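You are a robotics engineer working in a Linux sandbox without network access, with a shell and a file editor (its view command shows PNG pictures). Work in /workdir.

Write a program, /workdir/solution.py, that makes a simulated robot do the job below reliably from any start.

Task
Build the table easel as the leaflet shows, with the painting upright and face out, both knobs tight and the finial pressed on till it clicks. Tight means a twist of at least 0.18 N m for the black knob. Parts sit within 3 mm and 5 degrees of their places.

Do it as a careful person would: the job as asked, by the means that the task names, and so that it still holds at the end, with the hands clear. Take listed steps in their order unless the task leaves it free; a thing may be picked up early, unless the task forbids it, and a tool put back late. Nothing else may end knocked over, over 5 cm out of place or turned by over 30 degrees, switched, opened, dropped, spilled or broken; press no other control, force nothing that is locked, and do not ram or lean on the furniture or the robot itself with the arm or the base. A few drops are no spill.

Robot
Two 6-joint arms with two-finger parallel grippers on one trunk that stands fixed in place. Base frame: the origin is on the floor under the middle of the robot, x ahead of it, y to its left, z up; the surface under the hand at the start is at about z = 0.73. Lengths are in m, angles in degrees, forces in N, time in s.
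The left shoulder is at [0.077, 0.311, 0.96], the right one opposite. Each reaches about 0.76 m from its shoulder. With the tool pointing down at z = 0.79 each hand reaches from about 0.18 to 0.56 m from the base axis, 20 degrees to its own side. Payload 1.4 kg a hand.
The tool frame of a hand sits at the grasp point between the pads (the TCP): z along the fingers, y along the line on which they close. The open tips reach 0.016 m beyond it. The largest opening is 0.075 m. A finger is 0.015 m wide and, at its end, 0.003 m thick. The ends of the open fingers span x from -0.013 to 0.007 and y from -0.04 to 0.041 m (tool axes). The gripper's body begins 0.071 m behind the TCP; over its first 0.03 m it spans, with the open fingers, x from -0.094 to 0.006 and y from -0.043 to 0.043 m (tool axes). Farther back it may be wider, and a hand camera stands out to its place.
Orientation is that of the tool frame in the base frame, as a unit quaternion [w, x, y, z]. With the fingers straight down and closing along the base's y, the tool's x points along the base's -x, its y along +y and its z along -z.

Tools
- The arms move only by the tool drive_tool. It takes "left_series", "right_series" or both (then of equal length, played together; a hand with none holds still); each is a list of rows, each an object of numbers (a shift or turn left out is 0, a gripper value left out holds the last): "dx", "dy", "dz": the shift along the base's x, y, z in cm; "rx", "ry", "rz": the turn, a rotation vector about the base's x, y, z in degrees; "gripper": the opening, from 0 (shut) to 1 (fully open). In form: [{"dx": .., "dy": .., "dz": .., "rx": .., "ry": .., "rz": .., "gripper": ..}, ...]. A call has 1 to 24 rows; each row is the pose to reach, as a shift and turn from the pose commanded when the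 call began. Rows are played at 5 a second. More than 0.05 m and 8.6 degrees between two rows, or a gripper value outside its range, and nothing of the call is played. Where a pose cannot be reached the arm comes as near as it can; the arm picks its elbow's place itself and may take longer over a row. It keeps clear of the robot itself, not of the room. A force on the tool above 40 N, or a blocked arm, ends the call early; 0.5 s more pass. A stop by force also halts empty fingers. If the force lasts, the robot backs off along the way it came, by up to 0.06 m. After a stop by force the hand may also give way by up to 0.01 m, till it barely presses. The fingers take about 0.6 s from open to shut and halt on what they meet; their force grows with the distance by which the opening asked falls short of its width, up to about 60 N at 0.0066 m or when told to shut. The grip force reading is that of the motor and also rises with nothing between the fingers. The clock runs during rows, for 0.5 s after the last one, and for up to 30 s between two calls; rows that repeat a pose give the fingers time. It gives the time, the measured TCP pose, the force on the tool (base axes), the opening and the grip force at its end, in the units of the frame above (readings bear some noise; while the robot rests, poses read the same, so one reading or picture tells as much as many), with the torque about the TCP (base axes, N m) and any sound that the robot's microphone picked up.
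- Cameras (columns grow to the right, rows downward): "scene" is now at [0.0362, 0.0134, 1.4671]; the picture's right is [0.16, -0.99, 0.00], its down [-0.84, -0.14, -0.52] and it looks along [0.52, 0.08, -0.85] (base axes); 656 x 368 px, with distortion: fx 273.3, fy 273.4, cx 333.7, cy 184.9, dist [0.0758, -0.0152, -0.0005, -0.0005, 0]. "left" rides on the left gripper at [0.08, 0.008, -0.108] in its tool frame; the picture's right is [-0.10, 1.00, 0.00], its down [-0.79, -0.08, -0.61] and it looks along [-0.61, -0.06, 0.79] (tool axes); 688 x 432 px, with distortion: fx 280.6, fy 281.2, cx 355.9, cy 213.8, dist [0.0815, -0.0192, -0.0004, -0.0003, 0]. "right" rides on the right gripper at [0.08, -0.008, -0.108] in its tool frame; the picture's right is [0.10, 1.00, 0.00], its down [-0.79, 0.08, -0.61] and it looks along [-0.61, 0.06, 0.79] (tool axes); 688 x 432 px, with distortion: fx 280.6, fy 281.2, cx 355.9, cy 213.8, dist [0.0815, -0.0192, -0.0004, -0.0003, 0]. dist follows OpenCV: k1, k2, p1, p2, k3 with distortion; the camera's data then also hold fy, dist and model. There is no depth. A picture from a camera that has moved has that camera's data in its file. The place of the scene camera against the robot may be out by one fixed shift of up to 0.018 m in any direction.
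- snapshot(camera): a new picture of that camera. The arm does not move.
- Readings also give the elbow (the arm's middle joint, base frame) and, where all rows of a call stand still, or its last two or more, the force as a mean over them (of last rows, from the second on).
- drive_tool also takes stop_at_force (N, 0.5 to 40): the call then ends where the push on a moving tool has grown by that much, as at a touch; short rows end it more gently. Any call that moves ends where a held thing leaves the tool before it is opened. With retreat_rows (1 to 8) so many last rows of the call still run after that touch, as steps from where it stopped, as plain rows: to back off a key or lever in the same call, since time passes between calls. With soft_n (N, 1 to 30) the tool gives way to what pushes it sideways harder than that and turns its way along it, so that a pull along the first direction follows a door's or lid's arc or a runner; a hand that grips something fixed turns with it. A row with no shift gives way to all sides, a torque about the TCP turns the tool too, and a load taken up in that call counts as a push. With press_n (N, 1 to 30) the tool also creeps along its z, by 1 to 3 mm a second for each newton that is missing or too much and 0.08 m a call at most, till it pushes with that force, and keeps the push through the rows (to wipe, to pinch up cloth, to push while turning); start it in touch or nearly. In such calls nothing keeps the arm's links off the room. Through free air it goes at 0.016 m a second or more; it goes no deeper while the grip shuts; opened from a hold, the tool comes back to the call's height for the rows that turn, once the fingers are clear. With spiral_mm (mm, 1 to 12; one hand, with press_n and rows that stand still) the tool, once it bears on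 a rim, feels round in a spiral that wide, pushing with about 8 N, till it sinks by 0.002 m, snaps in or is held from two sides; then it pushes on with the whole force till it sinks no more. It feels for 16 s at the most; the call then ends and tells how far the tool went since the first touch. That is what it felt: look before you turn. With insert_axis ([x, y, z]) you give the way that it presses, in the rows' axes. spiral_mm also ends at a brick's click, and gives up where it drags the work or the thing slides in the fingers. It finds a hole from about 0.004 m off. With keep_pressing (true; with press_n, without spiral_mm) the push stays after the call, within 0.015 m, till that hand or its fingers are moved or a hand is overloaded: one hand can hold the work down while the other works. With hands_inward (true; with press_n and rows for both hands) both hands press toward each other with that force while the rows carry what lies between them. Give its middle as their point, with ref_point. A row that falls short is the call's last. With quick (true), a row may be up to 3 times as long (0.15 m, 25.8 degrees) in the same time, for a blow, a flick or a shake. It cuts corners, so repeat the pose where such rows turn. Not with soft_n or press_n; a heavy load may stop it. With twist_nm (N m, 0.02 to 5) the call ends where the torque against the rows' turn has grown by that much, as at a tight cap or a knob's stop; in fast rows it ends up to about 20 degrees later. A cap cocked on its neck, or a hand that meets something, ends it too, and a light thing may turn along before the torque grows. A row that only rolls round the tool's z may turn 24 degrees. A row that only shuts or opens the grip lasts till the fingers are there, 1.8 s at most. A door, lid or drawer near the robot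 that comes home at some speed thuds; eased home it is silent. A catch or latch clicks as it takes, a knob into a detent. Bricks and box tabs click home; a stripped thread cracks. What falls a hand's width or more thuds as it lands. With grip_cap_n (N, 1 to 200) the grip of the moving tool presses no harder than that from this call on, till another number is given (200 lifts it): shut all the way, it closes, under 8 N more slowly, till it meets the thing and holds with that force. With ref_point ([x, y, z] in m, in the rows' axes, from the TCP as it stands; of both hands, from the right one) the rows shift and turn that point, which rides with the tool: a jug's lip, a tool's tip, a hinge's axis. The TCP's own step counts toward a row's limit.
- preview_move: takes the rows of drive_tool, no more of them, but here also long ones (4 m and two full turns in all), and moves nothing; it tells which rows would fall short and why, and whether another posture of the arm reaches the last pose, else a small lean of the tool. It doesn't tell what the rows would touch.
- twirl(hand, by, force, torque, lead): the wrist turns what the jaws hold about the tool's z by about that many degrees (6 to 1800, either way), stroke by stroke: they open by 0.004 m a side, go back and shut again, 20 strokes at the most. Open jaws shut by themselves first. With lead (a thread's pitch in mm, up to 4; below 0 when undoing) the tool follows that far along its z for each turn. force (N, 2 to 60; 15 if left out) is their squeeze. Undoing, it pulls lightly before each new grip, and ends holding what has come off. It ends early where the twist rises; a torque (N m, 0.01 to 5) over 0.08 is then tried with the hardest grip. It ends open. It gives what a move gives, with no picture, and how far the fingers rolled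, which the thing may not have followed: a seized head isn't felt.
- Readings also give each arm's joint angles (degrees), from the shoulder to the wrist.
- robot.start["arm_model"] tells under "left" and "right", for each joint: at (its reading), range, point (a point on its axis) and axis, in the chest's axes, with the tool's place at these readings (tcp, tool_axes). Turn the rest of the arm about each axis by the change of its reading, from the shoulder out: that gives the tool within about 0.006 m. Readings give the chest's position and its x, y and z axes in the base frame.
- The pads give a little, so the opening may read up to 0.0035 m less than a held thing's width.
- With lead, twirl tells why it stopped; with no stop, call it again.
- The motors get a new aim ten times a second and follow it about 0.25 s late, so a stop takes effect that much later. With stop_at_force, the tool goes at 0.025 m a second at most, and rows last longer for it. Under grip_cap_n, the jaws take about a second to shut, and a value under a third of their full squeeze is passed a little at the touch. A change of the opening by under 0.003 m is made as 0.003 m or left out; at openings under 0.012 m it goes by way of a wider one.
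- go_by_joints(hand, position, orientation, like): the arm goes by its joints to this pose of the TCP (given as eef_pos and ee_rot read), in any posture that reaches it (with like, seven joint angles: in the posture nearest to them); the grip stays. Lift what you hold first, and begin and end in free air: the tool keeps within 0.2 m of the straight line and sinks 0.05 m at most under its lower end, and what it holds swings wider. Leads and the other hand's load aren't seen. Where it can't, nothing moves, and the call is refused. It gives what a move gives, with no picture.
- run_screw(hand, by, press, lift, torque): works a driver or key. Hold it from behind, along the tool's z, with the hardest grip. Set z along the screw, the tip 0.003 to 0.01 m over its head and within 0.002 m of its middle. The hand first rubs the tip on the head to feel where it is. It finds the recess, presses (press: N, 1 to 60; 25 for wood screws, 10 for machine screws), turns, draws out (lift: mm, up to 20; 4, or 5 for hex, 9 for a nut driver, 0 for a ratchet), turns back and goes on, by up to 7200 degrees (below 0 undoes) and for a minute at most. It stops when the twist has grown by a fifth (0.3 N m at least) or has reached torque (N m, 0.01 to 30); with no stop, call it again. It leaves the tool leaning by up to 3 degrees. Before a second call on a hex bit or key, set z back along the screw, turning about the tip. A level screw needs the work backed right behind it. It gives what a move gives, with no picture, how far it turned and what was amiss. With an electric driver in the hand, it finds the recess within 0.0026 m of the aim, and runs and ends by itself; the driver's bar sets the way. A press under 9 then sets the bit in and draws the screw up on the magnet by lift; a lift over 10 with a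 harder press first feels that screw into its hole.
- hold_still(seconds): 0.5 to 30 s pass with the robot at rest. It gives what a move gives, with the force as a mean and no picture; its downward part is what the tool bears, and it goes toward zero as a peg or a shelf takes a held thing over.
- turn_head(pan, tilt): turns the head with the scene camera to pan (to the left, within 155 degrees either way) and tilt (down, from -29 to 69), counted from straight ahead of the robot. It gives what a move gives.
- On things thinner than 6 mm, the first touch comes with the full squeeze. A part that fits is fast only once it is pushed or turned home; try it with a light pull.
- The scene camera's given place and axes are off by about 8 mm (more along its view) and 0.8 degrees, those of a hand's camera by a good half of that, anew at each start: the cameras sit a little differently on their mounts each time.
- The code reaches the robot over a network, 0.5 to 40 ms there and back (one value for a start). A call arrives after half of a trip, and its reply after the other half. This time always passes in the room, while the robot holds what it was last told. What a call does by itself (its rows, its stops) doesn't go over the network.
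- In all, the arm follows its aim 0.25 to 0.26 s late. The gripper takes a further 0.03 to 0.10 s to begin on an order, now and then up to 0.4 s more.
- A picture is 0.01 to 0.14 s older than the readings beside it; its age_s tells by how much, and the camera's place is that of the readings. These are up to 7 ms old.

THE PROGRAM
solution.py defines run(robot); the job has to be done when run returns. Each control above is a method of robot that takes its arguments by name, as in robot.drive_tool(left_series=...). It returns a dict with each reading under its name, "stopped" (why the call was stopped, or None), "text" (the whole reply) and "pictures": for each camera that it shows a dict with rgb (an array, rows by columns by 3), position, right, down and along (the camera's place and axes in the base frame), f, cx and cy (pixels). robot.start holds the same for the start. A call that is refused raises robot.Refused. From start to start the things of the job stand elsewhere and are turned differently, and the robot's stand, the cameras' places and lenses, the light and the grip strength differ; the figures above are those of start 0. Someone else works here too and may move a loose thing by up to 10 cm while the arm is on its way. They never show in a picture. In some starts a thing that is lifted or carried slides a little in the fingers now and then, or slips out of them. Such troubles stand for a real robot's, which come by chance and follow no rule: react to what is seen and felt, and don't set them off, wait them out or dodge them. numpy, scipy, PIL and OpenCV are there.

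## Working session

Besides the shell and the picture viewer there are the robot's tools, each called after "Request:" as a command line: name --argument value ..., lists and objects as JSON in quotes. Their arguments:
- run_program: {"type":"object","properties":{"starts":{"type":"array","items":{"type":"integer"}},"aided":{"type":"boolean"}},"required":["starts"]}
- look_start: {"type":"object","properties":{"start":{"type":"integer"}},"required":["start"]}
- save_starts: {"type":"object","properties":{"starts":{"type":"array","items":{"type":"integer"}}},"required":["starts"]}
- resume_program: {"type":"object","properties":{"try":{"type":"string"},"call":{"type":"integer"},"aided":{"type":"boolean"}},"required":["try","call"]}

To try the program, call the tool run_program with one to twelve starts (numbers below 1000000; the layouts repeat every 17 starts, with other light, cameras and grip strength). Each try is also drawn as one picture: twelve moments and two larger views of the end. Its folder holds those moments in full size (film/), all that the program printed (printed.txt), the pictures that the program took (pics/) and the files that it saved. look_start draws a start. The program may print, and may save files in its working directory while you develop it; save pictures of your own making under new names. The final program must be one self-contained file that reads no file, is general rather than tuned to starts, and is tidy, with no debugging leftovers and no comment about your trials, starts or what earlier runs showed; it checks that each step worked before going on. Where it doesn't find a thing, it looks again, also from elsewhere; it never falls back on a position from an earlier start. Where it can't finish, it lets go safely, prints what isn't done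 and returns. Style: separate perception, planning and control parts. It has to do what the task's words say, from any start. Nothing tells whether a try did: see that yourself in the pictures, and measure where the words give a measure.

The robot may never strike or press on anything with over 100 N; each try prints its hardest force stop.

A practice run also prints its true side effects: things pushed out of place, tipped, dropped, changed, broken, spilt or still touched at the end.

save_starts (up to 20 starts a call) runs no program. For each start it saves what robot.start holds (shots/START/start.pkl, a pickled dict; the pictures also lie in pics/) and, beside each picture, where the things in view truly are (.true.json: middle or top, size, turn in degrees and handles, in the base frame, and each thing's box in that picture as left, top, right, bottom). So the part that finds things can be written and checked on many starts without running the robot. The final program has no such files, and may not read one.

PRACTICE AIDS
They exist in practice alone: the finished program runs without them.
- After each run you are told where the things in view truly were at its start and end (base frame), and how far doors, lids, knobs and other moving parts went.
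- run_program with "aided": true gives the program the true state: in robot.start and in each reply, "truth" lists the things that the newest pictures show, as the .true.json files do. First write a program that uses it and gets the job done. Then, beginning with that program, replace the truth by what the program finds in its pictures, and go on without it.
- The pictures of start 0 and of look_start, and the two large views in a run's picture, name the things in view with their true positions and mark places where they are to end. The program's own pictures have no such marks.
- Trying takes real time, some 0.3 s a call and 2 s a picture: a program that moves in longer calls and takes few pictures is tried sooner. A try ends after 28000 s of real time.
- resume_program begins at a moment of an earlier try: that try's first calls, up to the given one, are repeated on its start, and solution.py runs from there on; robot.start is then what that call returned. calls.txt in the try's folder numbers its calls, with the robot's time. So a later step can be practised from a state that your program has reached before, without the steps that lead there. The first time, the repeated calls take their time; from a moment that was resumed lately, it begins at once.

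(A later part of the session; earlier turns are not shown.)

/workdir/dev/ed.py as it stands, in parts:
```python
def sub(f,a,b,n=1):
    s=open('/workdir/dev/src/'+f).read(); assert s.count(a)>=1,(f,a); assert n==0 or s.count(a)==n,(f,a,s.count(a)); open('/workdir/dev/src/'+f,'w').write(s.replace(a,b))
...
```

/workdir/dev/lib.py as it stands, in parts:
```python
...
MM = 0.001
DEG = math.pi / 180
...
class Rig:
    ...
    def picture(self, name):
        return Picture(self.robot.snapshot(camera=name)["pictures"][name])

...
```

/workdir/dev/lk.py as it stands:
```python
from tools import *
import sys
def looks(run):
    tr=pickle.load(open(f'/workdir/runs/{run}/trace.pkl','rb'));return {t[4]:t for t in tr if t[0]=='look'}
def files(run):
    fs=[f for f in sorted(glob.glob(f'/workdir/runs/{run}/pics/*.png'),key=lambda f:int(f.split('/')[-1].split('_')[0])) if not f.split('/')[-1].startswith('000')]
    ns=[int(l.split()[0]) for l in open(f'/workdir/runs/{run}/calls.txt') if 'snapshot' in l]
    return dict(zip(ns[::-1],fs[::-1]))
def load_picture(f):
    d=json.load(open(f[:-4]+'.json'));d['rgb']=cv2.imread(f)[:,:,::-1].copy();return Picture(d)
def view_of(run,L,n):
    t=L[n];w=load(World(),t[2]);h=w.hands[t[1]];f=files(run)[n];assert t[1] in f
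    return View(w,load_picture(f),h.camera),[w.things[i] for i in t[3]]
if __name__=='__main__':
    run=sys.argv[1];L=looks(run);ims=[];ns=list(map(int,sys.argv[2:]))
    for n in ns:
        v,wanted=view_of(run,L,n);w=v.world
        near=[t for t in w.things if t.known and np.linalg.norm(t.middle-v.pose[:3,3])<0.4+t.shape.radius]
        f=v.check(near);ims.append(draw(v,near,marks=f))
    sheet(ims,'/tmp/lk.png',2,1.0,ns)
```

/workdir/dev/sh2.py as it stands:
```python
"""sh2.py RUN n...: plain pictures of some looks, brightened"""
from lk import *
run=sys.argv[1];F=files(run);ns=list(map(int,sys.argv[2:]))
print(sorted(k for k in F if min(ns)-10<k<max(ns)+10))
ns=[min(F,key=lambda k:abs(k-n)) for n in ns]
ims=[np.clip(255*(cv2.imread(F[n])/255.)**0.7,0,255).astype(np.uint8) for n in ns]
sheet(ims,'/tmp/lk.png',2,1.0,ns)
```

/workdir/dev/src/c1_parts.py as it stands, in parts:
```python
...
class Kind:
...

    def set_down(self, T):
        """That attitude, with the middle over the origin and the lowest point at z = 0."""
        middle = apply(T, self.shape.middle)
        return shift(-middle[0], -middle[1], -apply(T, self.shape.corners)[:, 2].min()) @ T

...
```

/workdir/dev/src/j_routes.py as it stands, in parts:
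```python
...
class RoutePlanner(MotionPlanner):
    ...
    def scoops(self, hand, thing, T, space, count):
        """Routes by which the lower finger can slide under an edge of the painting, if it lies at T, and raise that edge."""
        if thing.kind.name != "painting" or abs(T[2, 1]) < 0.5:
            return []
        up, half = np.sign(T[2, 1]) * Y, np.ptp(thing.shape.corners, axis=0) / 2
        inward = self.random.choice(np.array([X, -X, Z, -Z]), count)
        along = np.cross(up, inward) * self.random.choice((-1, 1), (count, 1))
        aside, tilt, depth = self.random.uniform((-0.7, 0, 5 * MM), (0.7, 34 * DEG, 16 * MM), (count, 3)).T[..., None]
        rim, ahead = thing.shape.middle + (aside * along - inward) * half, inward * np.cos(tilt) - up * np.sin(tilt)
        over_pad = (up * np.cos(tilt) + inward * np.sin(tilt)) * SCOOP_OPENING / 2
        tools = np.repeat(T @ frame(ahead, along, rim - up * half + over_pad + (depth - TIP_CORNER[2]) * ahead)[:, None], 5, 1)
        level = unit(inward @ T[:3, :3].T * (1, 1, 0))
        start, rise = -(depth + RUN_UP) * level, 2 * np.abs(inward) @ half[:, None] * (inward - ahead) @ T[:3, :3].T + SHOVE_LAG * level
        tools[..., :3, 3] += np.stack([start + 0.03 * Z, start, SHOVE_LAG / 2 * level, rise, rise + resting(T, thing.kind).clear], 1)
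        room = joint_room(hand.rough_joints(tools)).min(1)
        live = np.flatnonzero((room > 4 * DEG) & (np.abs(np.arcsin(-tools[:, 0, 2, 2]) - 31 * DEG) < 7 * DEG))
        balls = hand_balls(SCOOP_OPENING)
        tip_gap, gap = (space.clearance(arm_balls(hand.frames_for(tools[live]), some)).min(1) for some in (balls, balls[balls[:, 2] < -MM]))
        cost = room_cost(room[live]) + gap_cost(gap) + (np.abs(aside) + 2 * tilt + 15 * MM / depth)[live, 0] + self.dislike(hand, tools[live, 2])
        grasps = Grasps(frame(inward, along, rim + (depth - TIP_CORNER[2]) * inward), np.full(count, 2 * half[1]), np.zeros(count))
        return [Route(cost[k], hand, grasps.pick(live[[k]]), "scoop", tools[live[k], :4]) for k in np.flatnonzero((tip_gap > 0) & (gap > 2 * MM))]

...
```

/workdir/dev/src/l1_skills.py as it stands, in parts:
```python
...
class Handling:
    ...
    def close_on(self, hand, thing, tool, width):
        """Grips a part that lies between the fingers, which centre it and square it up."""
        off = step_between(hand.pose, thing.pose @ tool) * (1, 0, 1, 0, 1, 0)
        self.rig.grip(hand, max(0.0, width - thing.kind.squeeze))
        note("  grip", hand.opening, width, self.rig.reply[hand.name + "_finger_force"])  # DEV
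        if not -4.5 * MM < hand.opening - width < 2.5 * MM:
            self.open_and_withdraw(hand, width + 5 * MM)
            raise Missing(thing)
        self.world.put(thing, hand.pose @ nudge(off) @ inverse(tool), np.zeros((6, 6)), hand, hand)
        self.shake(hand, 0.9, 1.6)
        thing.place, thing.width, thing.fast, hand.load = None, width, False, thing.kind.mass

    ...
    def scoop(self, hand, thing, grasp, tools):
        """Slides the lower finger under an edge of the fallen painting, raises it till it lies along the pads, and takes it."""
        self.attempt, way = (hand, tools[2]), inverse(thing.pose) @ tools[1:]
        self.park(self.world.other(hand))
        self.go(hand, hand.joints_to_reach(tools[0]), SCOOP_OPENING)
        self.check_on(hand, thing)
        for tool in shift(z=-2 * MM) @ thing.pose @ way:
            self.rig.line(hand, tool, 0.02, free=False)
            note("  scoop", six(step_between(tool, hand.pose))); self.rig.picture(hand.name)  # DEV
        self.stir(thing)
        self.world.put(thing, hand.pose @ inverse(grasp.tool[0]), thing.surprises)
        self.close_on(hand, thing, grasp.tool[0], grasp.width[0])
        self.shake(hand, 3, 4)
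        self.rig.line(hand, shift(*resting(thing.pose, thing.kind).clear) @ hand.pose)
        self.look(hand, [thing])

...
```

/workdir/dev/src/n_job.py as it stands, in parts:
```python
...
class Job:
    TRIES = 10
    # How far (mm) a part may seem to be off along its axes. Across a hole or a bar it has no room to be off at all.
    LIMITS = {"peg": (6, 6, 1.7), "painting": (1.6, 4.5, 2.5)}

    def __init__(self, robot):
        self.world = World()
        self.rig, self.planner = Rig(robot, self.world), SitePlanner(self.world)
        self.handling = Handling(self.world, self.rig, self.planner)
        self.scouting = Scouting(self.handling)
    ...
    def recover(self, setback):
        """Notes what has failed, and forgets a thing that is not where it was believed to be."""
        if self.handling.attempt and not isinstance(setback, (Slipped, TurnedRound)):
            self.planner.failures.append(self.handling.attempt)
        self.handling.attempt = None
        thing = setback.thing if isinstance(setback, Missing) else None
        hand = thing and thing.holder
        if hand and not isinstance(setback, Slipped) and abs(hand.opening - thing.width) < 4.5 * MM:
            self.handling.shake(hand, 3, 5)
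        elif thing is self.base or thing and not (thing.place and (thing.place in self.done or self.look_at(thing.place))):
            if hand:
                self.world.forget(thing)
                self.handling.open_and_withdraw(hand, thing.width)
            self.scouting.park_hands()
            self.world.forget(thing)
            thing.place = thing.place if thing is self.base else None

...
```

Request:
run_program --starts '[82,83]' --aided true

```text
start 82: the program ran to its end; ended at 637 s after 299 calls; force stops 0; side effects: te canvas is still touched; picture: runs/037_start82/film.png
truly, at the start (base frame, m): easel base middle [0.5, 0.068, 0.756], turned -90.0 degrees; easel upright middle [0.562, 0.225, 0.752], turned -88.0 degrees; stop peg middle [0.432, -0.092, 0.749], turned -91.0 degrees; brass collar middle [0.523, -0.228, 0.74], turned -159.0 degrees; easel upright middle [0.561, 0.279, 0.752], turned -88.0 degrees; stop peg middle [0.431, -0.142, 0.749], turned -91.0 degrees; easel mast middle [0.56, 0.335, 0.752], turned -88.0 degrees; easel ledge middle [0.539, 0.5, 0.754], turned -24.0 degrees; top rail middle [0.551, 0.397, 0.751], turned 2.0 degrees; landscape painting middle [0.527, -0.294, 0.791], turned 179.0 degrees; canvas holder middle [0.628, -0.126, 0.746], turned 89.0 degrees; black knob middle [0.387, -0.221, 0.744], turned 134.0 degrees; black knob middle [0.448, -0.358, 0.738], turned 21.0 degrees; walnut finial middle [0.523, -0.167, 0.747], turned 75.0 degrees; red team shirt middle [0.516, -0.489, 0.765], its own corners (two of the hem, then the upper outer ends) [[0.436, -0.483, 0.732], [0.515, -0.463, 0.731], [0.534, -0.587, 0.731], [0.456, -0.416, 0.733]], the middle of its top edge [0.608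, -0.541, 0.732], 18% lying open; shipping label middle [0.383, 0.661, 0.805], turned -90.0 degrees
truly, at the end (base frame, m): easel base middle [0.5, 0.068, 0.756], turned -90.0 degrees; easel upright middle [0.562, 0.225, 0.752], turned -88.0 degrees; stop peg middle [0.43, -0.096, 0.749], turned -91.0 degrees; brass collar middle [0.522, -0.23, 0.74], turned -157.0 degrees; easel upright middle [0.561, 0.279, 0.752], turned -88.0 degrees; stop peg middle [0.43, -0.146, 0.749], turned -91.0 degrees; brass collar middle [0.552, -0.353, 0.734], turned -160.0 degrees; easel mast middle [0.56, 0.335, 0.752], turned -88.0 degrees; easel ledge middle [0.539, 0.5, 0.754], turned -24.0 degrees; top rail middle [0.551, 0.397, 0.751], turned 2.0 degrees; landscape painting middle [0.523, -0.297, 0.839], turned 178.0 degrees; canvas holder middle [0.627, -0.128, 0.746], turned 89.0 degrees; black knob middle [0.387, -0.225, 0.744], turned 135.0 degrees; black knob middle [0.448, -0.358, 0.738], turned 21.0 degrees; walnut finial middle [0.513, -0.16, 0.747], turned 157.0 degrees; fittings board middle [0.529, -0.197, 0.745], turned -91.0 degrees

start 83: the program ran to its end; ended at 824 s after 342 calls; force stops 0; side effects: none; picture: runs/037_start83/film.png
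truly, at the start (base frame, m): easel base middle [0.391, 0.157, 0.756], turned 13.0 degrees; easel upright middle [0.538, 0.31, 0.752], turned -90.0 degrees; stop peg middle [0.433, -0.009, 0.749], turned -90.0 degrees; brass collar middle [0.539, -0.03, 0.74], turned 0.0 degrees; easel upright middle [0.537, 0.364, 0.752], turned -90.0 degrees; stop peg middle [0.433, -0.059, 0.749], turned -90.0 degrees; brass collar middle [0.38, -0.046, 0.738], turned -57.0 degrees; easel mast middle [0.538, 0.42, 0.752], turned -90.0 degrees; easel ledge middle [0.58, 0.574, 0.754], turned 5.0 degrees; top rail middle [0.633, 0.495, 0.747], turned 177.0 degrees; landscape painting middle [0.533, -0.209, 0.791], turned -180.0 degrees; canvas holder middle [0.63, -0.039, 0.746], turned 90.0 degrees; black knob middle [0.38, -0.249, 0.742], turned -179.0 degrees; black knob middle [0.561, 0.017, 0.744], turned 114.0 degrees; walnut finial middle [0.563, -0.281, 0.741], turned -96.0 degrees; shipping label middle [0.383, 0.761, 0.805], turned -90.0 degrees
truly, at the end (base frame, m): easel base middle [0.391, 0.157, 0.756], turned 13.0 degrees; easel upright middle [0.538, 0.31, 0.752], turned -90.0 degrees; stop peg middle [0.433, -0.009, 0.749], turned -90.0 degrees; brass collar middle [0.539, -0.03, 0.74], turned 0.0 degrees; easel upright middle [0.537, 0.364, 0.752], turned -90.0 degrees; stop peg middle [0.513, -0.258, 0.735], turned -78.0 degrees; brass collar middle [0.379, -0.046, 0.738], turned -57.0 degrees; easel mast middle [0.538, 0.42, 0.752], turned -90.0 degrees; easel ledge middle [0.58, 0.574, 0.754], turned 5.0 degrees; top rail middle [0.633, 0.495, 0.747], turned 177.0 degrees; landscape painting middle [0.458, -0.133, 0.744], turned 177.0 degrees; canvas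 holder middle [0.634, -0.024, 0.746], turned 88.0 degrees; black knob middle [0.38, -0.249, 0.742], turned -180.0 degrees; black knob middle [0.561, 0.017, 0.744], turned 114.0 degrees; walnut finial middle [0.563, -0.281, 0.741], turned -90.0 degrees; fittings board middle [0.533, -0.109, 0.745], turned -90.0 degrees
```

```bash
cd /workdir/runs; for r in 037_start82 037_start83; do echo == $r; cat $r/printed.txt | tail -5; sed -n '/DROPPED/,$p' $r/log.txt | grep -v "overview\|CHECKP\|TRUE\|\[\] \[\]$\|\] \[\]$\|find$\|examine\|reach\|look .*bad: \[\]" | cut -c1-125; done
```

```text
== 037_start82
 144.6 DROPPED
 204.4   find painting 519,-203 0.77/7;
 204.4  route painting 2.4 left scoop [-24.   0.  -0.] [0. 0. 1.] [0. 1. 0.] [[0.486, -0.13, 0.81], [0.486, -0.13, 0.78], [0.
 217.2   scoop [1.2 -1.2 -0.5|0.2 0.1 -0.4]
 220.3   scoop [1.1 -1.2 -0.4|0.3 0.2 -0.4]
 223.1   scoop [1.7 -9.2 -0.1|0.9 0.3 -1.2]
 224.7   grip 0.0155 0.0157 34.3
 227.0  route painting 2.8 left other hand [-24.  -0.   0.] [0.02 0.   1.  ] [ 0.  1. -0.] [0.344, 0.077, 1.013]
 235.2   look left #100 4 bad: ['peg'] [('painting', 0.78, '[-0.1 -0.1 -0.4|0.0 0.4 -0.1]')]
 248.1   grip 0.0155 0.016 37.1
 251.3  route painting 0.0 right goal [  9.   0. 102.] [-0.49  0.   -0.87] [ 0.01 -1.   -0.01] [0.524, -0.296, 0.736]
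 260.6   leads painting [-2.9 -5.9 -3. ]
 260.6 SETBACK the painting is another way round than it seemed
 260.6   head #115 6.0 [0.]
 260.6  route painting 5.9 right other hand [-7. -0. 10.] [ 0.51 -0.    0.86] [-0.02 -1.    0.  ] [0.494, -0.255, 0.92]
 288.3   grip 0.0155 0.016 38.0
 291.8  route painting 1.6 left table [-32.   0.  96.] [ 0.8  -0.01 -0.59] [0.01 1.   0.  ] [0.318, -0.079, 0.73]
 302.2   put down [-0.0 -0.1 -0.8|-0.1 0.1 0.0]
 307.6   look left #139 6 bad: ['holder'] [('painting', 0.91, '[-2.8 -1.5 -1.0|-0.1 -0.1 -1.0]')]
 307.6  route painting 0.1 right goal [ 5. -0. 99.] [-0.38  0.   -0.92] [-0. -1.  0.] [0.524, -0.296, 0.736]
 326.4   grip 0.0155 0.016 36.0
 328.7  route painting 0.0 right goal [  6.  -0. 100.] [-0.38  0.01 -0.92] [-0.01 -1.   -0.01] [0.524, -0.296, 0.736]
 340.6   leads painting [3.1 6.1 3. ]
 340.6 GOT IT [3.06 6.06 3.  ]
 354.9 DROPPED
 407.3   find painting 504,-203 0.75/7;
 407.3  route painting 2.5 left scoop [-26.   0.  -1.] [0. 0. 1.] [ 0. -1.  0.] [[0.466, -0.135, 0.802], [0.466, -0.135, 0.77
 418.6   scoop [-0.2 -0.0 -0.6|0.3 0.0 0.1]
 421.7   scoop [-3.3 -0.2 0.0|0.3 -0.5 -0.2]
 425.9   scoop [-3.2 2.9 0.9|-0.3 -0.7 -0.3]
 427.5   grip 0.0155 0.0157 34.9
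 429.8  route painting 2.4 left other hand [-31.   0.  -2.] [0.11 0.   0.99] [-0.01 -1.    0.  ] [0.393, -0.038, 0.907]
 451.2   grip 0.0155 0.016 37.3
 454.5  route painting 0.1 right goal [ 6.  0. 96.] [-0.79 -0.01 -0.61] [ 0. -1.  0.] [0.524, -0.296, 0.736]
 465.5   leads painting [-2.9 -5.9 -3. ]
 465.5 SETBACK the painting is another way round than it seemed
 465.5   head #215 16.0 [0.95]
 465.5  route painting 5.9 right other hand [-5. -1. 13.] [ 0.8  -0.01  0.6 ] [-0.01 -1.    0.  ] [0.557, -0.244, 0.987]
 491.9   grip 0.0155 0.016 36.8
 495.2  route painting 1.6 left table [-60.  -0.  98.] [ 0.71 -0.   -0.7 ] [-0.  1. -0.] [0.345, 0.024, 0.73]
 506.9   put down [-0.0 -0.4 0.0|-0.5 0.0 0.0]
 512.0  route painting 0.0 right goal [ 5. -0. 99.] [-0.38  0.   -0.92] [-0. -1.  0.] [0.524, -0.296, 0.736]
 531.3   grip 0.0155 0.016 36.5
 533.7  route painting 0.0 right goal [ 6. -0. 99.] [-0.38 -0.   -0.92] [ 0. -1.  0.] [0.524, -0.296, 0.736]
 543.5   leads painting [3.1 6.1 3. ]
 543.5 GOT IT [3.06 6.06 3.  ]
 556.3 DROPPED
 606.9   find painting 522,-297 0.70/7; painting 690,-704 0.60/4;
 615.9   leads painting [3.1 6.1 3. ]
 615.9  route painting 0.0 right goal [ 5. -0. 98.] [-0.5   0.   -0.87] [-0. -1.  0.] [0.524, -0.296, 0.736]
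 633.3   grip 0.0155 0.016 36.9
 635.6  route painting 0.0 right goal [ 6.  0. 99.] [-0.5   0.   -0.86] [ 0. -1. -0.] [0.524, -0.296, 0.736]
 637.4 GOT IT [3.06 6.06 3.  ]
== 037_start83
 136.0 DROPPED
 188.8   find painting 540,-96 0.78/7; painting 716,-28 0.56/5;
 188.8  route painting 2.4 left scoop [-45.   0.  -0.] [0. 0. 1.] [ 0. -1.  0.] [[0.498, -0.018, 0.8], [0.498, -0.018, 0.77],
 199.8   scoop [-5.2 -6.8 -0.7|0.5 -0.5 1.0]
 202.8   scoop [-1.4 0.5 -1.8|-0.0 -0.3 -0.0]
 206.0   scoop [-0.2 4.9 -0.2|-0.6 -0.1 -1.0]
 206.9   grip 0.0157 0.0157 28.3
 209.4  route painting 2.4 left other hand [-42.   0.   0.] [-0.03 -0.    1.  ] [-0.01 -1.   -0.  ] [0.363, -0.093, 0.963]
 227.1   grip 0.0157 0.016 23.1
 228.4   STOP left None rm can: row 1 (row 1: the arm can't take that pose from this posture; short by 0.0 m and 4.0 degrees)
 231.5  route painting 0.0 right goal [ 5. -0. 99.] [-0.5  -0.   -0.87] [ 0. -1. -0.] [0.535, -0.209, 0.735]
 240.8   leads painting [-2.9 -5.9 -3. ]
 240.8 SETBACK the painting is another way round than it seemed
 240.8   head #103 21.0 [0.89]
 240.8  route painting 3.5 right other hand [-5. -1.  8.] [0.43 0.01 0.9 ] [ 0.   -1.    0.01] [0.511, 0.061, 0.874]
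 272.7   grip 0.0157 0.016 23.1
 276.5  route painting 0.3 left goal [45.  0. 94.] [-0.99 -0.   -0.13] [ 0. -1. -0.] [0.535, -0.209, 0.735]
 295.6   leads painting [3.1 6.1 3. ]
 295.6 GOT IT [3.06 6.06 3.  ]
 308.0 DROPPED
 363.4   find painting 514,-105 0.76/7;
 363.4  route painting 14.1 left shove [[0.506, -0.106, 0.759], [0.383, -0.147, 0.759]]
 372.0   look left #158 8 bad: ['tray'] [('painting', 0.9, '[0.5 -0.2 0.3|0.2 0.2 0.1]')]
 372.0   leads painting [2.9 0.1 3. ]
 433.9   find painting 475,-123 0.75/6; painting 454,-160 0.57/6;
 433.9  route painting 5.3 left scoop [96.  0. 93.] [-1. -0. -0.] [0. 1. 0.] [[0.366, -0.114, 0.785], [0.366, -0.114, 0.755],
 446.6   scoop [-2.2 1.5 -0.9|0.2 -0.5 -0.7]
 449.2   scoop [-2.8 -1.4 -6.3|-0.0 -0.4 1.3]
 456.3   scoop [0.6 -3.9 1.1|0.6 0.3 0.6]
 457.3   grip 0.012 0.0157 0.1
 459.6   pivoted painting [0.   0.18 0.24 0.36 0.27 0.26]
 459.6   look left #196 8 bad: ['painting'] [('painting', 0.0, '[-0.0 0.0 -0.0|0.0 0.0 0.0]')]
 459.6  route painting 2.5 left other hand [96. -0. 94.] [-1.  0.  0.] [-0.  1. -0.] [0.607, 0.091, 0.907]
 481.1   grip 0.0117 0.016 0.1
 484.6  route painting 0.0 right goal [ 6.  1. 93.] [-0.43 -0.02 -0.9 ] [ 0.06 -1.   -0.  ] [0.535, -0.209, 0.735]
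 500.1   look left #215 3 bad: ['painting', 'board'] [('painting', 0.0, '[1.4 1.2 -0.1|0.0 -0.0 -0.2]')]
 500.1   leads painting [-2.7  0.3 -2.7]
 500.1 SETBACK the painting is another way round than it seemed
 500.1   head #216 6.0 [0.29]
 500.1  route painting 2.0 right table [-6. -1. 93.] [ 0.43  0.02 -0.9 ] [-0.06  1.   -0.  ] [0.332, -0.367, 0.73]
 506.6   pivoted painting [0.29 0.3  0.27 0.17 0.25 0.26]
 506.6   look right #218 1 bad: ['painting'] [('painting', 0.0, '[0.0 0.0 0.0|-0.0 -0.0 0.0]')]
 510.8   put down [-0.0 0.1 -2.4|0.1 0.0 0.0]
 516.1   look right #224 1 bad: ['painting'] [('painting', 0.0, '[0.0 0.0 0.0|-0.0 -0.0 -0.0]')]
 516.1 SETBACK the painting is not where it was
 578.9   find painting 503,-117 0.76/3; painting 390,-601 0.59/6; painting 302,-584 0.59/5; painting 345,-601 0.58/6;
 578.9  route painting 13.2 left shove [[0.497, -0.113, 0.759], [0.444, -0.121, 0.759]]
 589.0   leads painting [3.  0.1 3. ]
 653.5   find painting 495,-120 0.76/6; painting 501,-122 0.53/4;
 653.5  route painting 13.3 left shove [[0.49, -0.115, 0.76], [0.422, -0.119, 0.76]]
 666.0   leads painting [3.1 0.1 2.7]
 729.9   find painting 480,-122 0.78/7; painting 447,-96 0.50/5;
 729.9  route painting 13.0 right shove [[0.576, -0.13, 0.759], [0.52, -0.138, 0.759]]
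 740.2   leads painting [2.9 0.1 3. ]
 802.5   find painting 433,-125 0.77/6; painting 437,-131 0.55/4;
 802.5  route painting 12.8 right shove [[0.33, -0.089, 0.76], [0.374, -0.085, 0.76]]
 812.9   leads painting [3.1 0.1 2.9]
```

```bash
cd /workdir/dev; python sh2.py 037_start83 187 189 193 196 | tail -1; sed -n '183,197p' ../runs/037_start83/calls.txt | cut -c1-80
```

```text
[178, 181, 186, 188, 190, 193, 196, 199, 202, 204]
183 437.2 s drive_tool
184 440.7 s drive_tool
185 443.6 s drive_tool
186 443.7 s snapshot
187 446.6 s drive_tool
188 446.6 s snapshot
189 449.2 s drive_tool
190 449.2 s snapshot
191 452.8 s drive_tool
192 456.3 s drive_tool
193 456.3 s snapshot
194 457.3 s drive_tool
195 459.6 s drive_tool
196 459.6 s snapshot
197 464.2 s drive_tool
```

View /tmp/lk.png

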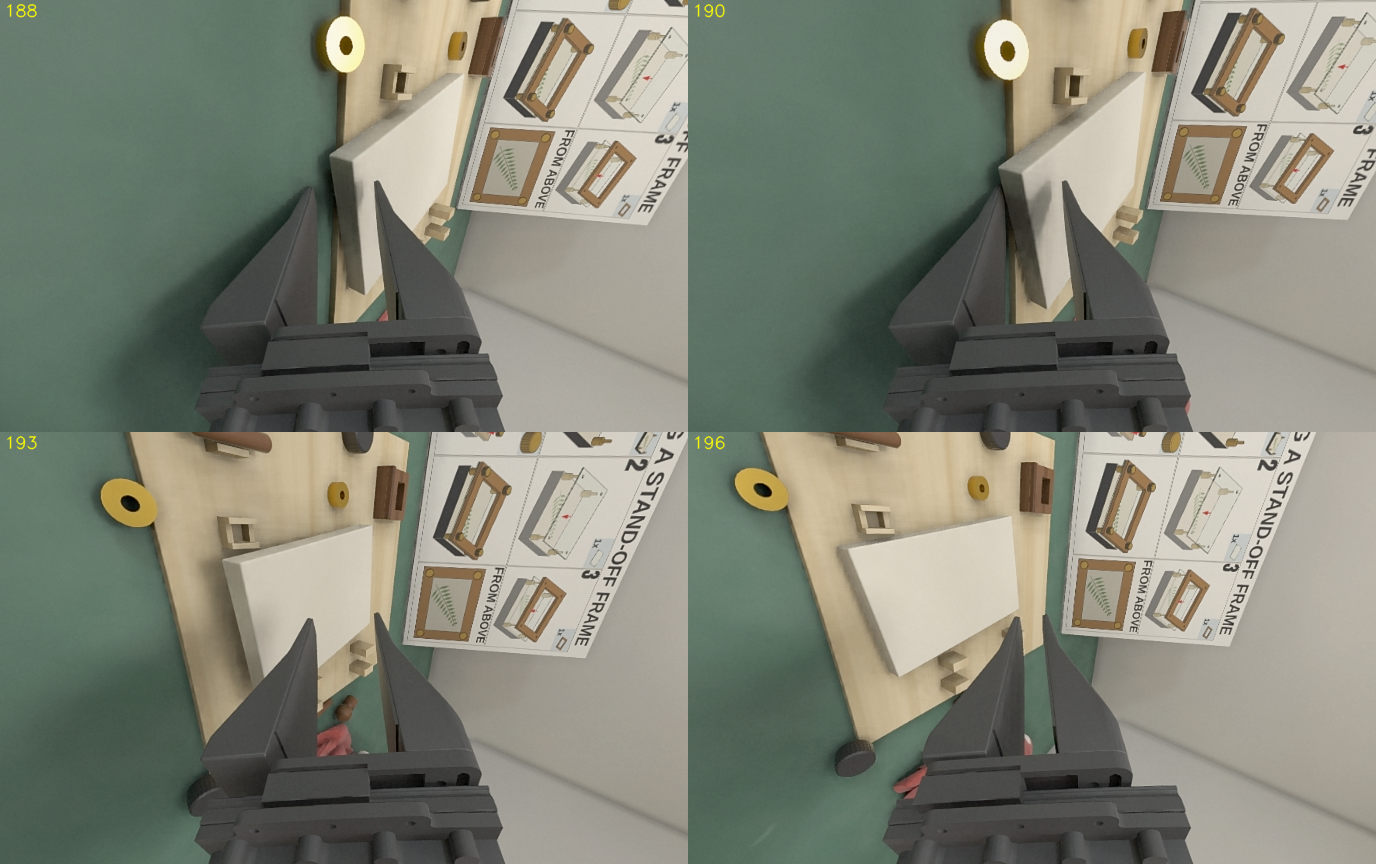

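```bash
cd /workdir/dev; cat > e1.py <<'E'
from ed import *
sub('c1_parts.py','''    def set_down(self, T):''','''    def fills(self, opening, width):
        """Whether fingers that were shut on that width of the part have halted on it."""
        return -min(4.5 * MM, 0.6 * self.squeeze) < opening - width < 3 * MM

    def set_down(self, T):''')
sub('l1_skills.py','if not -4.5 * MM < hand.opening - width < 2.5 * MM:','if not thing.kind.fills(hand.opening, width):')
sub('n_job.py','abs(hand.opening - thing.width) < 4.5 * MM:','thing.kind.fills(hand.opening, thing.width):')
sub('n_job.py','TRIES = 10','TRIES = 12')
sub('j_routes.py','(-0.7, 0, 5 * MM), (0.7, 34 * DEG, 16 * MM)','(-0.7, 0, 6.5 * MM), (0.7, 34 * DEG, 16 * MM)')
sub('l1_skills.py','; self.rig.picture(hand.name)  # DEV','  # DEV')
E
python e1.py; python build.py; python sc1.py 035_start83 | grep -v scoop; python build.py r5.py
```

```text
4063 lines
035_start83 [0.01 0.11] tilt 7 h 16 None None 2.9s
035_start83 [-0.03  0.1 ] tilt 0 h 6 ('shove', np.float64(14.5), 'left') False 3.1s
035_start83 [0.02 0.08] tilt 0 h 6 ('shove', np.float64(14.7), 'left') False 3.7s
035_start83 [-0.02  0.09] tilt 0 h 6 ('shove', np.float64(13.6), 'right') False 2.9s
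4063 lines
```

Request:
run_program --starts '[84,85,86,87]'

```text
start 84: the program ran to its end; ended at 2269 s after 1111 calls; force stops 0; side effects: none; picture: runs/038_start84/film.png
truly, at the start (base frame, m): easel base middle [0.475, 0.082, 0.756], turned -100.0 degrees; easel upright middle [0.522, 0.249, 0.752], turned -91.0 degrees; stop peg middle [0.413, -0.137, 0.749], turned -83.0 degrees; brass collar middle [0.482, -0.185, 0.74], turned 146.0 degrees; easel upright middle [0.523, 0.303, 0.752], turned -91.0 degrees; stop peg middle [0.419, -0.186, 0.749], turned -83.0 degrees; brass collar middle [0.485, -0.237, 0.74], turned -115.0 degrees; easel mast middle [0.526, 0.359, 0.752], turned -91.0 degrees; easel ledge middle [0.553, 0.525, 0.754], turned 16.0 degrees; top rail middle [0.521, 0.423, 0.751], turned -1.0 degrees; landscape painting middle [0.536, -0.323, 0.791], turned -173.0 degrees; canvas holder middle [0.612, -0.143, 0.746], turned 97.0 degrees; black knob middle [0.55, -0.278, 0.744], turned -160.0 degrees; black knob middle [0.546, -0.099, 0.744], turned 6.0 degrees; walnut finial middle [0.488, -0.299, 0.747], turned -83.0 degrees; red team shirt middle [0.516, -0.489, 0.765], its own corners (two of the hem, then the upper outer ends) [[0.436, -0.483, 0.732], [0.515, -0.463, 0.731], [0.534, -0.587, 0.731], [0.456, -0.416, 0.733]], the middle of its top edge [0.608, -0.541, 0.732], 18% lying open
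truly, at the end (base frame, m): easel base middle [0.432, 0.033, 0.756], turned -168.0 degrees; easel upright middle [0.373, -0.005, 0.869], turned -168.0 degrees; stop peg middle [0.499, 0.035, 0.799], turned -162.0 degrees; brass collar middle [0.506, 0.002, 0.979], turned 121.0 degrees; easel upright middle [0.502, 0.023, 0.869], turned -168.0 degrees; stop peg middle [0.371, 0.007, 0.799], turned -176.0 degrees; easel mast middle [0.438, 0.009, 0.87], turned -168.0 degrees; easel ledge middle [0.434, 0.027, 0.815], turned -168.0 degrees; top rail middle [0.441, -0.01, 0.968], turned 12.0 degrees; landscape painting middle [0.435, 0.024, 0.874], turned -168.0 degrees; canvas holder middle [0.439, 0.005, 0.931], turned -168.0 degrees; black knob middle [0.378, -0.027, 0.992], turned -66.0 degrees; black knob middle [0.506, 0.0, 0.992], turned 73.0 degrees; walnut finial middle [0.442, -0.015, 1.001], turned 131.0 degrees; shipping label middle [0.383, 0.661, 0.805], turned -90.0 degrees; red team shirt middle [0.516, -0.489, 0.765], its own corners (two of the hem, then the upper outer ends) [[0.436, -0.483, 0.732], [0.515, -0.463, 0.731], [0.534, -0.587, 0.731], [0.456, -0.416, 0.733]], the middle of its top edge [0.608, -0.541, 0.732], 18% lying open
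left peg: the left peg does not slide
left peg: the left peg does not slide
left peg: the left peg does not slide
left peg: the left peg does not slide
finial: the finial had to be pushed within reach
The easel is built.

start 85: the program ran to its end; ended at 1947 s after 963 calls; force stops 0; side effects: none; picture: runs/038_start85/film.png
truly, at the start (base frame, m): easel base middle [0.535, 0.11, 0.756], turned -178.0 degrees; easel upright middle [0.531, 0.245, 0.752], turned -91.0 degrees; stop peg middle [0.433, -0.109, 0.749], turned -90.0 degrees; brass collar middle [0.539, -0.242, 0.74], turned -20.0 degrees; easel upright middle [0.532, 0.299, 0.752], turned -91.0 degrees; stop peg middle [0.433, -0.159, 0.749], turned -90.0 degrees; brass collar middle [0.565, -0.194, 0.74], turned -63.0 degrees; easel mast middle [0.534, 0.355, 0.752], turned -91.0 degrees; easel ledge middle [0.539, 0.519, 0.754], turned 26.0 degrees; top rail middle [0.529, 0.418, 0.751], turned -1.0 degrees; landscape painting middle [0.533, -0.309, 0.791], turned 180.0 degrees; canvas holder middle [0.63, -0.139, 0.746], turned 90.0 degrees; black knob middle [0.592, -0.267, 0.744], turned -49.0 degrees; black knob middle [0.436, -0.248, 0.744], turned -159.0 degrees; walnut finial middle [0.399, -0.396, 0.741], turned 69.0 degrees; shipping label middle [0.383, 0.661, 0.805], turned -90.0 degrees
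truly, at the end (base frame, m): easel base middle [0.449, 0.06, 0.756], turned -167.0 degrees; easel upright middle [0.39, 0.021, 0.869], turned -167.0 degrees; stop peg middle [0.387, 0.032, 0.798], turned -127.0 degrees; easel upright middle [0.519, 0.05, 0.869], turned -167.0 degrees; stop peg middle [0.516, 0.062, 0.799], turned -160.0 degrees; easel mast middle [0.455, 0.035, 0.87], turned -167.0 degrees; easel ledge middle [0.451, 0.053, 0.815], turned -167.0 degrees; top rail middle [0.458, 0.017, 0.968], turned 13.0 degrees; landscape painting middle [0.451, 0.051, 0.874], turned -167.0 degrees; canvas holder middle [0.455, 0.032, 0.931], turned -167.0 degrees; black knob middle [0.395, -0.002, 0.992], turned 107.0 degrees; black knob middle [0.524, 0.028, 0.992], turned -33.0 degrees; walnut finial middle [0.46, 0.011, 1.001], turned 37.0 degrees; shipping label middle [0.383, 0.661, 0.805], turned -90.0 degrees; red team shirt middle [0.516, -0.489, 0.765], its own corners (two of the hem, then the upper outer ends) [[0.436, -0.483, 0.732], [0.515, -0.463, 0.731], [0.534, -0.587, 0.731], [0.456, -0.416, 0.733]], the middle of its top edge [0.608, -0.541, 0.732], 18% lying open; label feeder middle [0.409, 0.661, 0.767], turned -90.0 degrees
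right peg: the peg is not where it was
The easel is built.

start 86: the program ran to its end; ended at 2167 s after 1087 calls; force stops 0; side effects: none; picture: runs/038_start86/film.png
truly, at the start (base frame, m): easel base middle [0.52, 0.063, 0.756], turned 80.0 degrees; easel upright middle [0.549, 0.236, 0.752], turned -86.0 degrees; stop peg middle [0.433, -0.109, 0.749], turned -90.0 degrees; brass collar middle [0.517, -0.147, 0.74], turned 167.0 degrees; easel upright middle [0.545, 0.289, 0.752], turned -86.0 degrees; stop peg middle [0.433, -0.159, 0.749], turned -90.0 degrees; brass collar middle [0.394, -0.249, 0.74], turned -120.0 degrees; easel mast middle [0.542, 0.345, 0.752], turned -86.0 degrees; easel ledge middle [0.595, 0.516, 0.752], turned 34.0 degrees; top rail middle [0.531, 0.408, 0.751], turned 4.0 degrees; landscape painting middle [0.533, -0.309, 0.791], turned 180.0 degrees; canvas holder middle [0.63, -0.139, 0.746], turned 90.0 degrees; black knob middle [0.485, -0.225, 0.744], turned -34.0 degrees; walnut finial middle [0.365, -0.392, 0.741], turned 95.0 degrees; shipping label middle [0.383, 0.661, 0.805], turned -90.0 degrees; label feeder middle [0.409, 0.661, 0.767], turned -90.0 degrees
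truly, at the end (base frame, m): easel base middle [0.291, 0.033, 0.756], turned -180.0 degrees; easel upright middle [0.226, 0.009, 0.869], turned 0.0 degrees; easel upright middle [0.357, 0.009, 0.869], turned -180.0 degrees; stop peg middle [0.357, 0.021, 0.799], turned -173.0 degrees; easel mast middle [0.291, 0.008, 0.87], turned -180.0 degrees; easel ledge middle [0.291, 0.027, 0.815], turned -180.0 degrees; top rail middle [0.291, -0.009, 0.968], turned 0.0 degrees; landscape painting middle [0.292, 0.025, 0.874], turned 180.0 degrees; canvas holder middle [0.291, 0.005, 0.931], turned 180.0 degrees; black knob middle [0.357, -0.013, 0.992], turned -40.0 degrees; black knob middle [0.226, -0.013, 0.992], turned 133.0 degrees; walnut finial middle [0.291, -0.016, 1.001], turned 96.0 degrees; shipping label middle [0.383, 0.661, 0.805], turned -90.0 degrees; red team shirt middle [0.516, -0.489, 0.765], its own corners (two of the hem, then the upper outer ends) [[0.436, -0.483, 0.732], [0.515, -0.463, 0.731], [0.534, -0.587, 0.731], [0.456, -0.416, 0.733]], the middle of its top edge [0.608, -0.541, 0.732], 18% lying open; label feeder middle [0.409, 0.661, 0.767], turned -90.0 degrees; ribbed parts board middle [0.535, 0.363, 0.737], turned -86.0 degrees
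left collar: the left collar does not go in
The easel is built.

start 87: the program ran to its end; ended at 2269 s after 1130 calls; force stops 0; side effects: none; picture: runs/038_start87/film.png
truly, at the start (base frame, m): easel base middle [0.532, 0.004, 0.756], turned 9.0 degrees; easel upright middle [0.588, 0.183, 0.752], turned -90.0 degrees; stop peg middle [0.483, -0.159, 0.749], turned -90.0 degrees; brass collar middle [0.542, -0.262, 0.74], turned 96.0 degrees; easel upright middle [0.588, 0.237, 0.752], turned -90.0 degrees; stop peg middle [0.483, -0.209, 0.749], turned -90.0 degrees; brass collar middle [0.423, -0.34, 0.734], turned -17.0 degrees; easel mast middle [0.589, 0.293, 0.752], turned -90.0 degrees; easel ledge middle [0.525, 0.456, 0.753], turned 159.0 degrees; top rail middle [0.583, 0.356, 0.751], turned 0.0 degrees; landscape painting middle [0.583, -0.359, 0.791], turned 180.0 degrees; canvas holder middle [0.68, -0.189, 0.746], turned 90.0 degrees; black knob middle [0.556, -0.139, 0.744], turned 26.0 degrees; black knob middle [0.651, -0.253, 0.744], turned -123.0 degrees; walnut finial middle [0.591, -0.285, 0.747], turned -3.0 degrees; shipping label middle [0.433, 0.611, 0.805], turned -90.0 degrees
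truly, at the end (base frame, m): easel base middle [0.339, -0.039, 0.756], turned 167.0 degrees; easel upright middle [0.269, -0.048, 0.869], turned -13.0 degrees; stop peg middle [0.401, -0.065, 0.799], turned -54.0 degrees; easel upright middle [0.398, -0.077, 0.869], turned -13.0 degrees; easel mast middle [0.333, -0.063, 0.87], turned 167.0 degrees; easel ledge middle [0.337, -0.045, 0.815], turned 168.0 degrees; top rail middle [0.329, -0.081, 0.968], turned -13.0 degrees; landscape painting middle [0.337, -0.047, 0.874], turned 168.0 degrees; canvas holder middle [0.332, -0.067, 0.93], turned 167.0 degrees; black knob middle [0.393, -0.099, 0.992], turned 78.0 degrees; black knob middle [0.265, -0.07, 0.992], turned 18.0 degrees; walnut finial middle [0.328, -0.087, 1.001], turned -77.0 degrees; shipping label middle [0.433, 0.611, 0.805], turned -90.0 degrees; label feeder middle [0.459, 0.611, 0.767], turned -90.0 degrees; red team shirt middle [0.566, -0.539, 0.765], its own corners (two of the hem, then the upper outer ends) [[0.486, -0.533, 0.732], [0.565, -0.513, 0.731], [0.584, -0.637, 0.731], [0.506, -0.466, 0.733]], the middle of its top edge [0.658, -0.591, 0.732], 18% lying open; ribbed parts board middle [0.583, 0.311, 0.737], turned -90.0 degrees
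right collar: the collar is not where it was
left peg: the left peg does not slide
left peg: the left peg does not slide
The easel is built.
```

```bash
cd /workdir/runs; ls 038_start84 | grep -v "^cp" | tr '\n' ' '; ls 038_start84/film | tr '\n' ' '; echo; for r in 038_*; do echo == $r; grep "FINAL.*\(peg\|painting\|knob\)" $r/log.txt | cut -c8-120; done; grep -n "nudged\|LOOK AT\|SETBACK\|CHECKPOINT.* [a-z]* *[a-z]*$" 038_start84/log.txt | grep -v holding | cut -c1-110 | sed -n 5,75p
```

```text
calls.txt film film.png log.txt pics printed.txt solution.py trace.pkl 00_0s.png 01_99s.png 02_238s.png 03_431s.png 04_755s.png 05_898s.png 06_1038s.png 07_1297s.png 08_1606s.png 09_1952s.png 10_2064s.png 11_2269s.png 
== 038_start84
FINAL left peg [0.2 0.2 0.5|0.0 1.5 -0.1] [0.35 0.38 0.45]
FINAL right peg [-0.4 0.2 0.1|-0.1 0.6 0.1] [-0.04  0.45 -0.84]
FINAL painting [-0.9 0.1 -0.9|0.0 -0.1 -0.3] [-0.63  0.18 -0.72]
FINAL left knob [0.0 1.0 0.7|-0.5 0.2 0.5] [-0.24  0.05  0.51]
FINAL right knob [-0.9 0.6 0.7|-0.9 -0.1 -0.3] [-0.48 -1.54  0.5 ]
== 038_start85
FINAL left peg [-0.3 0.1 0.7|-0.1 0.9 -0.0] [0.   0.23 0.56]
FINAL right peg [0.0 0.1 1.5|-0.2 -0.4 -0.7] [-0.04  0.2   1.45]
FINAL painting [-0.2 0.1 -1.1|-0.2 0.0 -0.2] [ 0.2   2.29 -0.01]
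FINAL left knob [-0.2 1.2 0.6|-0.3 0.4 -1.3] [ 0.08 -0.06  0.41]
FINAL right knob [0.0 0.8 0.6|-0.6 -0.2 -0.5] [-0.3   0.27  0.48]
== 038_start86
FINAL left peg [0.1 0.6 0.7|0.1 -0.1 -0.6] [0.18 0.69 0.8 ]
FINAL right peg [-0.4 0.2 -0.8|-0.4 0.0 -0.8] [-0.16 -0.03 -0.73]
FINAL painting [-0.2 -0.0 -0.4|-0.6 0.7 0.2] [0.28 1.3  0.44]
FINAL left knob [1.1 0.0 0.2|0.3 -0.5 -0.7] [ 0.45 -0.1   0.11]
FINAL right knob [-1.1 -0.7 0.2|0.5 1.0 -0.1] [0.26 1.07 0.5 ]
== 038_start87
FINAL left peg [0.3 -0.3 0.6|-0.5 -0.4 0.1] [ 0.57 -0.21  0.29]
FINAL right peg [-0.1 0.4 1.3|0.0 -0.8 0.2] [0.33 0.2  0.81]
FINAL painting [-0.3 0.1 -0.8|0.1 0.0 0.2] [-0.76 -0.04 -0.14]
FINAL left knob [-0.0 1.0 0.1|-0.2 0.3 -0.1] [0.27 0.53 0.01]
FINAL right knob [-0.6 0.5 0.6|0.0 -0.0 -0.4] [-0.22 -0.39  0.74]
234: 362.9 CHECKPOINT 183 right upright
271: 436.8 CHECKPOINT 218 left peg
323: 521.7 CHECKPOINT 264 right peg
330: 537.0 LOOK AT left peg True False [0.18 0.44 0.26]
341: 550.6 LOOK AT right peg True True [-0.14  0.51 -0.22]
391: 677.2 CHECKPOINT 340 ledge
434: 741.3 LOOK AT painting True False [-2.1   1.62 -0.58]
442: 754.6   nudged: rest 1.7 -> 0.5, advance -2.7 -> -0.0, pushed 1.2
443: 758.2 CHECKPOINT 390 painting
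482: 843.9 CHECKPOINT 439 holder
512: 897.8 CHECKPOINT 471 rail
541: 941.7 CHECKPOINT 500 left collar
573: 988.2 CHECKPOINT 531 right collar
587:1005.3 LOOK AT left peg True False [-0.23 -0.49  2.27]
594:1005.3 LOOK AT left peg False False [-0.06 -0.48  2.34]
601:1018.8   nudged: rest 2.8 -> 2.8, advance -5.6 -> -0.2, pushed 0.0
605:1020.9   nudged: rest 2.8 -> 2.5, advance -0.2 -> 0.1, pushed 0.3
609:1023.0   nudged: rest 2.5 -> 2.5, advance 0.1 -> 1.3, pushed 1.0
613:1025.1   nudged: rest 2.5 -> 2.7, advance 1.3 -> 1.3, pushed 0.0
617:1027.2   nudged: rest 2.7 -> 2.7, advance 1.3 -> 1.4, pushed 0.2
621:1029.4   nudged: rest 2.7 -> 2.6, advance 1.4 -> 1.4, pushed 0.2
625:1031.9   nudged: rest 2.6 -> 2.5, advance 1.4 -> 1.6, pushed 0.5
629:1034.2   nudged: rest 2.5 -> 2.4, advance 1.6 -> 1.5, pushed 0.2
630:1038.0 SETBACK the left peg does not slide
639:1053.2 LOOK AT left peg True False [-0.37 -0.32  3.35]
645:1064.8   nudged: rest 3.9 -> 2.0, advance -5.5 -> -0.0, pushed 1.9
651:1070.5   nudged: rest 2.0 -> 1.9, advance -0.0 -> -0.0, pushed 0.0
655:1072.7   nudged: rest 1.9 -> 1.9, advance -0.0 -> 0.3, pushed 0.1
659:1074.8   nudged: rest 1.9 -> 1.9, advance 0.3 -> 0.1, pushed 0.0
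663:1076.9   nudged: rest 1.9 -> 1.8, advance 0.1 -> 0.4, pushed 0.3
667:1078.9   nudged: rest 1.8 -> 1.8, advance 0.4 -> 0.3, pushed 0.0
674:1087.6   nudged: rest 1.8 -> 1.8, advance 0.3 -> 0.3, pushed 0.1
680:1095.5   nudged: rest 1.8 -> 1.9, advance 0.3 -> 0.6, pushed 0.2
681:1099.0 SETBACK the left peg does not slide
684:1099.0 CHECKPOINT 601 left peg
691:1107.0 LOOK AT right peg True False [-0.2  -0.08  0.34]
729:1167.4 CHECKPOINT 641 threaded
832:1470.7 CHECKPOINT 739 left knob
839:1484.8 LOOK AT left peg True False [-0.59  0.21  6.83]
848:1494.3 LOOK AT left peg True False [-0.57  0.52  7.08]
858:1513.6   nudged: rest 7.5 -> 6.3, advance -4.7 -> 3.1, pushed 4.5
862:1516.1   nudged: rest 6.3 -> 5.9, advance 3.1 -> 4.8, pushed 2.4
866:1518.6   nudged: rest 5.9 -> 6.0, advance 4.8 -> 4.9, pushed 0.3
870:1521.1   nudged: rest 6.0 -> 5.0, advance 4.9 -> 4.6, pushed 0.9
874:1523.6   nudged: rest 5.0 -> 5.1, advance 4.6 -> 4.8, pushed 0.2
878:1526.1   nudged: rest 5.1 -> 5.0, advance 4.8 -> 4.9, pushed 0.2
882:1528.6   nudged: rest 5.0 -> 4.2, advance 4.9 -> 5.4, pushed 1.1
886:1531.1   nudged: rest 4.2 -> 4.2, advance 5.4 -> 5.7, pushed 0.3
887:1534.6 SETBACK the left peg does not slide
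894:1534.6 LOOK AT left peg False False [-0.81  0.43  2.63]
901:1548.5   nudged: rest 4.2 -> 3.8, advance -4.6 -> 0.7, pushed 1.0
905:1551.1   nudged: rest 3.8 -> 3.2, advance 0.7 -> 0.9, pushed 0.7
909:1553.7   nudged: rest 3.2 -> 2.2, advance 0.9 -> 1.1, pushed 1.3
919:1566.1   nudged: rest 2.2 -> 2.5, advance 1.1 -> 0.5, pushed 0.0
925:1573.8   nudged: rest 2.5 -> 1.3, advance 0.5 -> 0.7, pushed 1.2
932:1582.9   nudged: rest 1.3 -> 1.5, advance 0.7 -> 1.9, pushed 0.6
936:1585.3   nudged: rest 1.5 -> 1.5, advance 1.9 -> 1.9, pushed 0.0
940:1587.4   nudged: rest 1.5 -> 1.5, advance 1.9 -> 1.6, pushed 0.0
941:1591.0 SETBACK the left peg does not slide
944:1591.0 CHECKPOINT 813 left peg
955:1605.1 LOOK AT right peg True False [0.66 0.19 1.62]
985:1652.8 CHECKPOINT 849 threaded
1080:1941.5 CHECKPOINT 941 right knob
1089:1951.7 LOOK AT left peg True False [0.09 0.54 3.39]
1100:1964.9 LOOK AT left peg True False [-0.17  0.56  3.31]
1110:1984.0   nudged: rest 3.9 -> 3.4, advance -4.5 -> 0.7, pushed 0.9
1115:1986.2   nudged: rest 3.4 -> 2.1, advance 0.7 -> 0.8, pushed 1.8
1120:1988.9   nudged: rest 2.1 -> 2.0, advance 0.8 -> 0.9, pushed 0.1
1125:1991.3   nudged: rest 2.0 -> 2.1, advance 0.9 -> 1.1, pushed 0.3
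1130:1993.7   nudged: rest 2.1 -> 1.9, advance 1.1 -> 1.1, pushed 0.1
1135:1996.2   nudged: rest 1.9 -> 1.2, advance 1.1 -> 1.0, pushed 0.8
```

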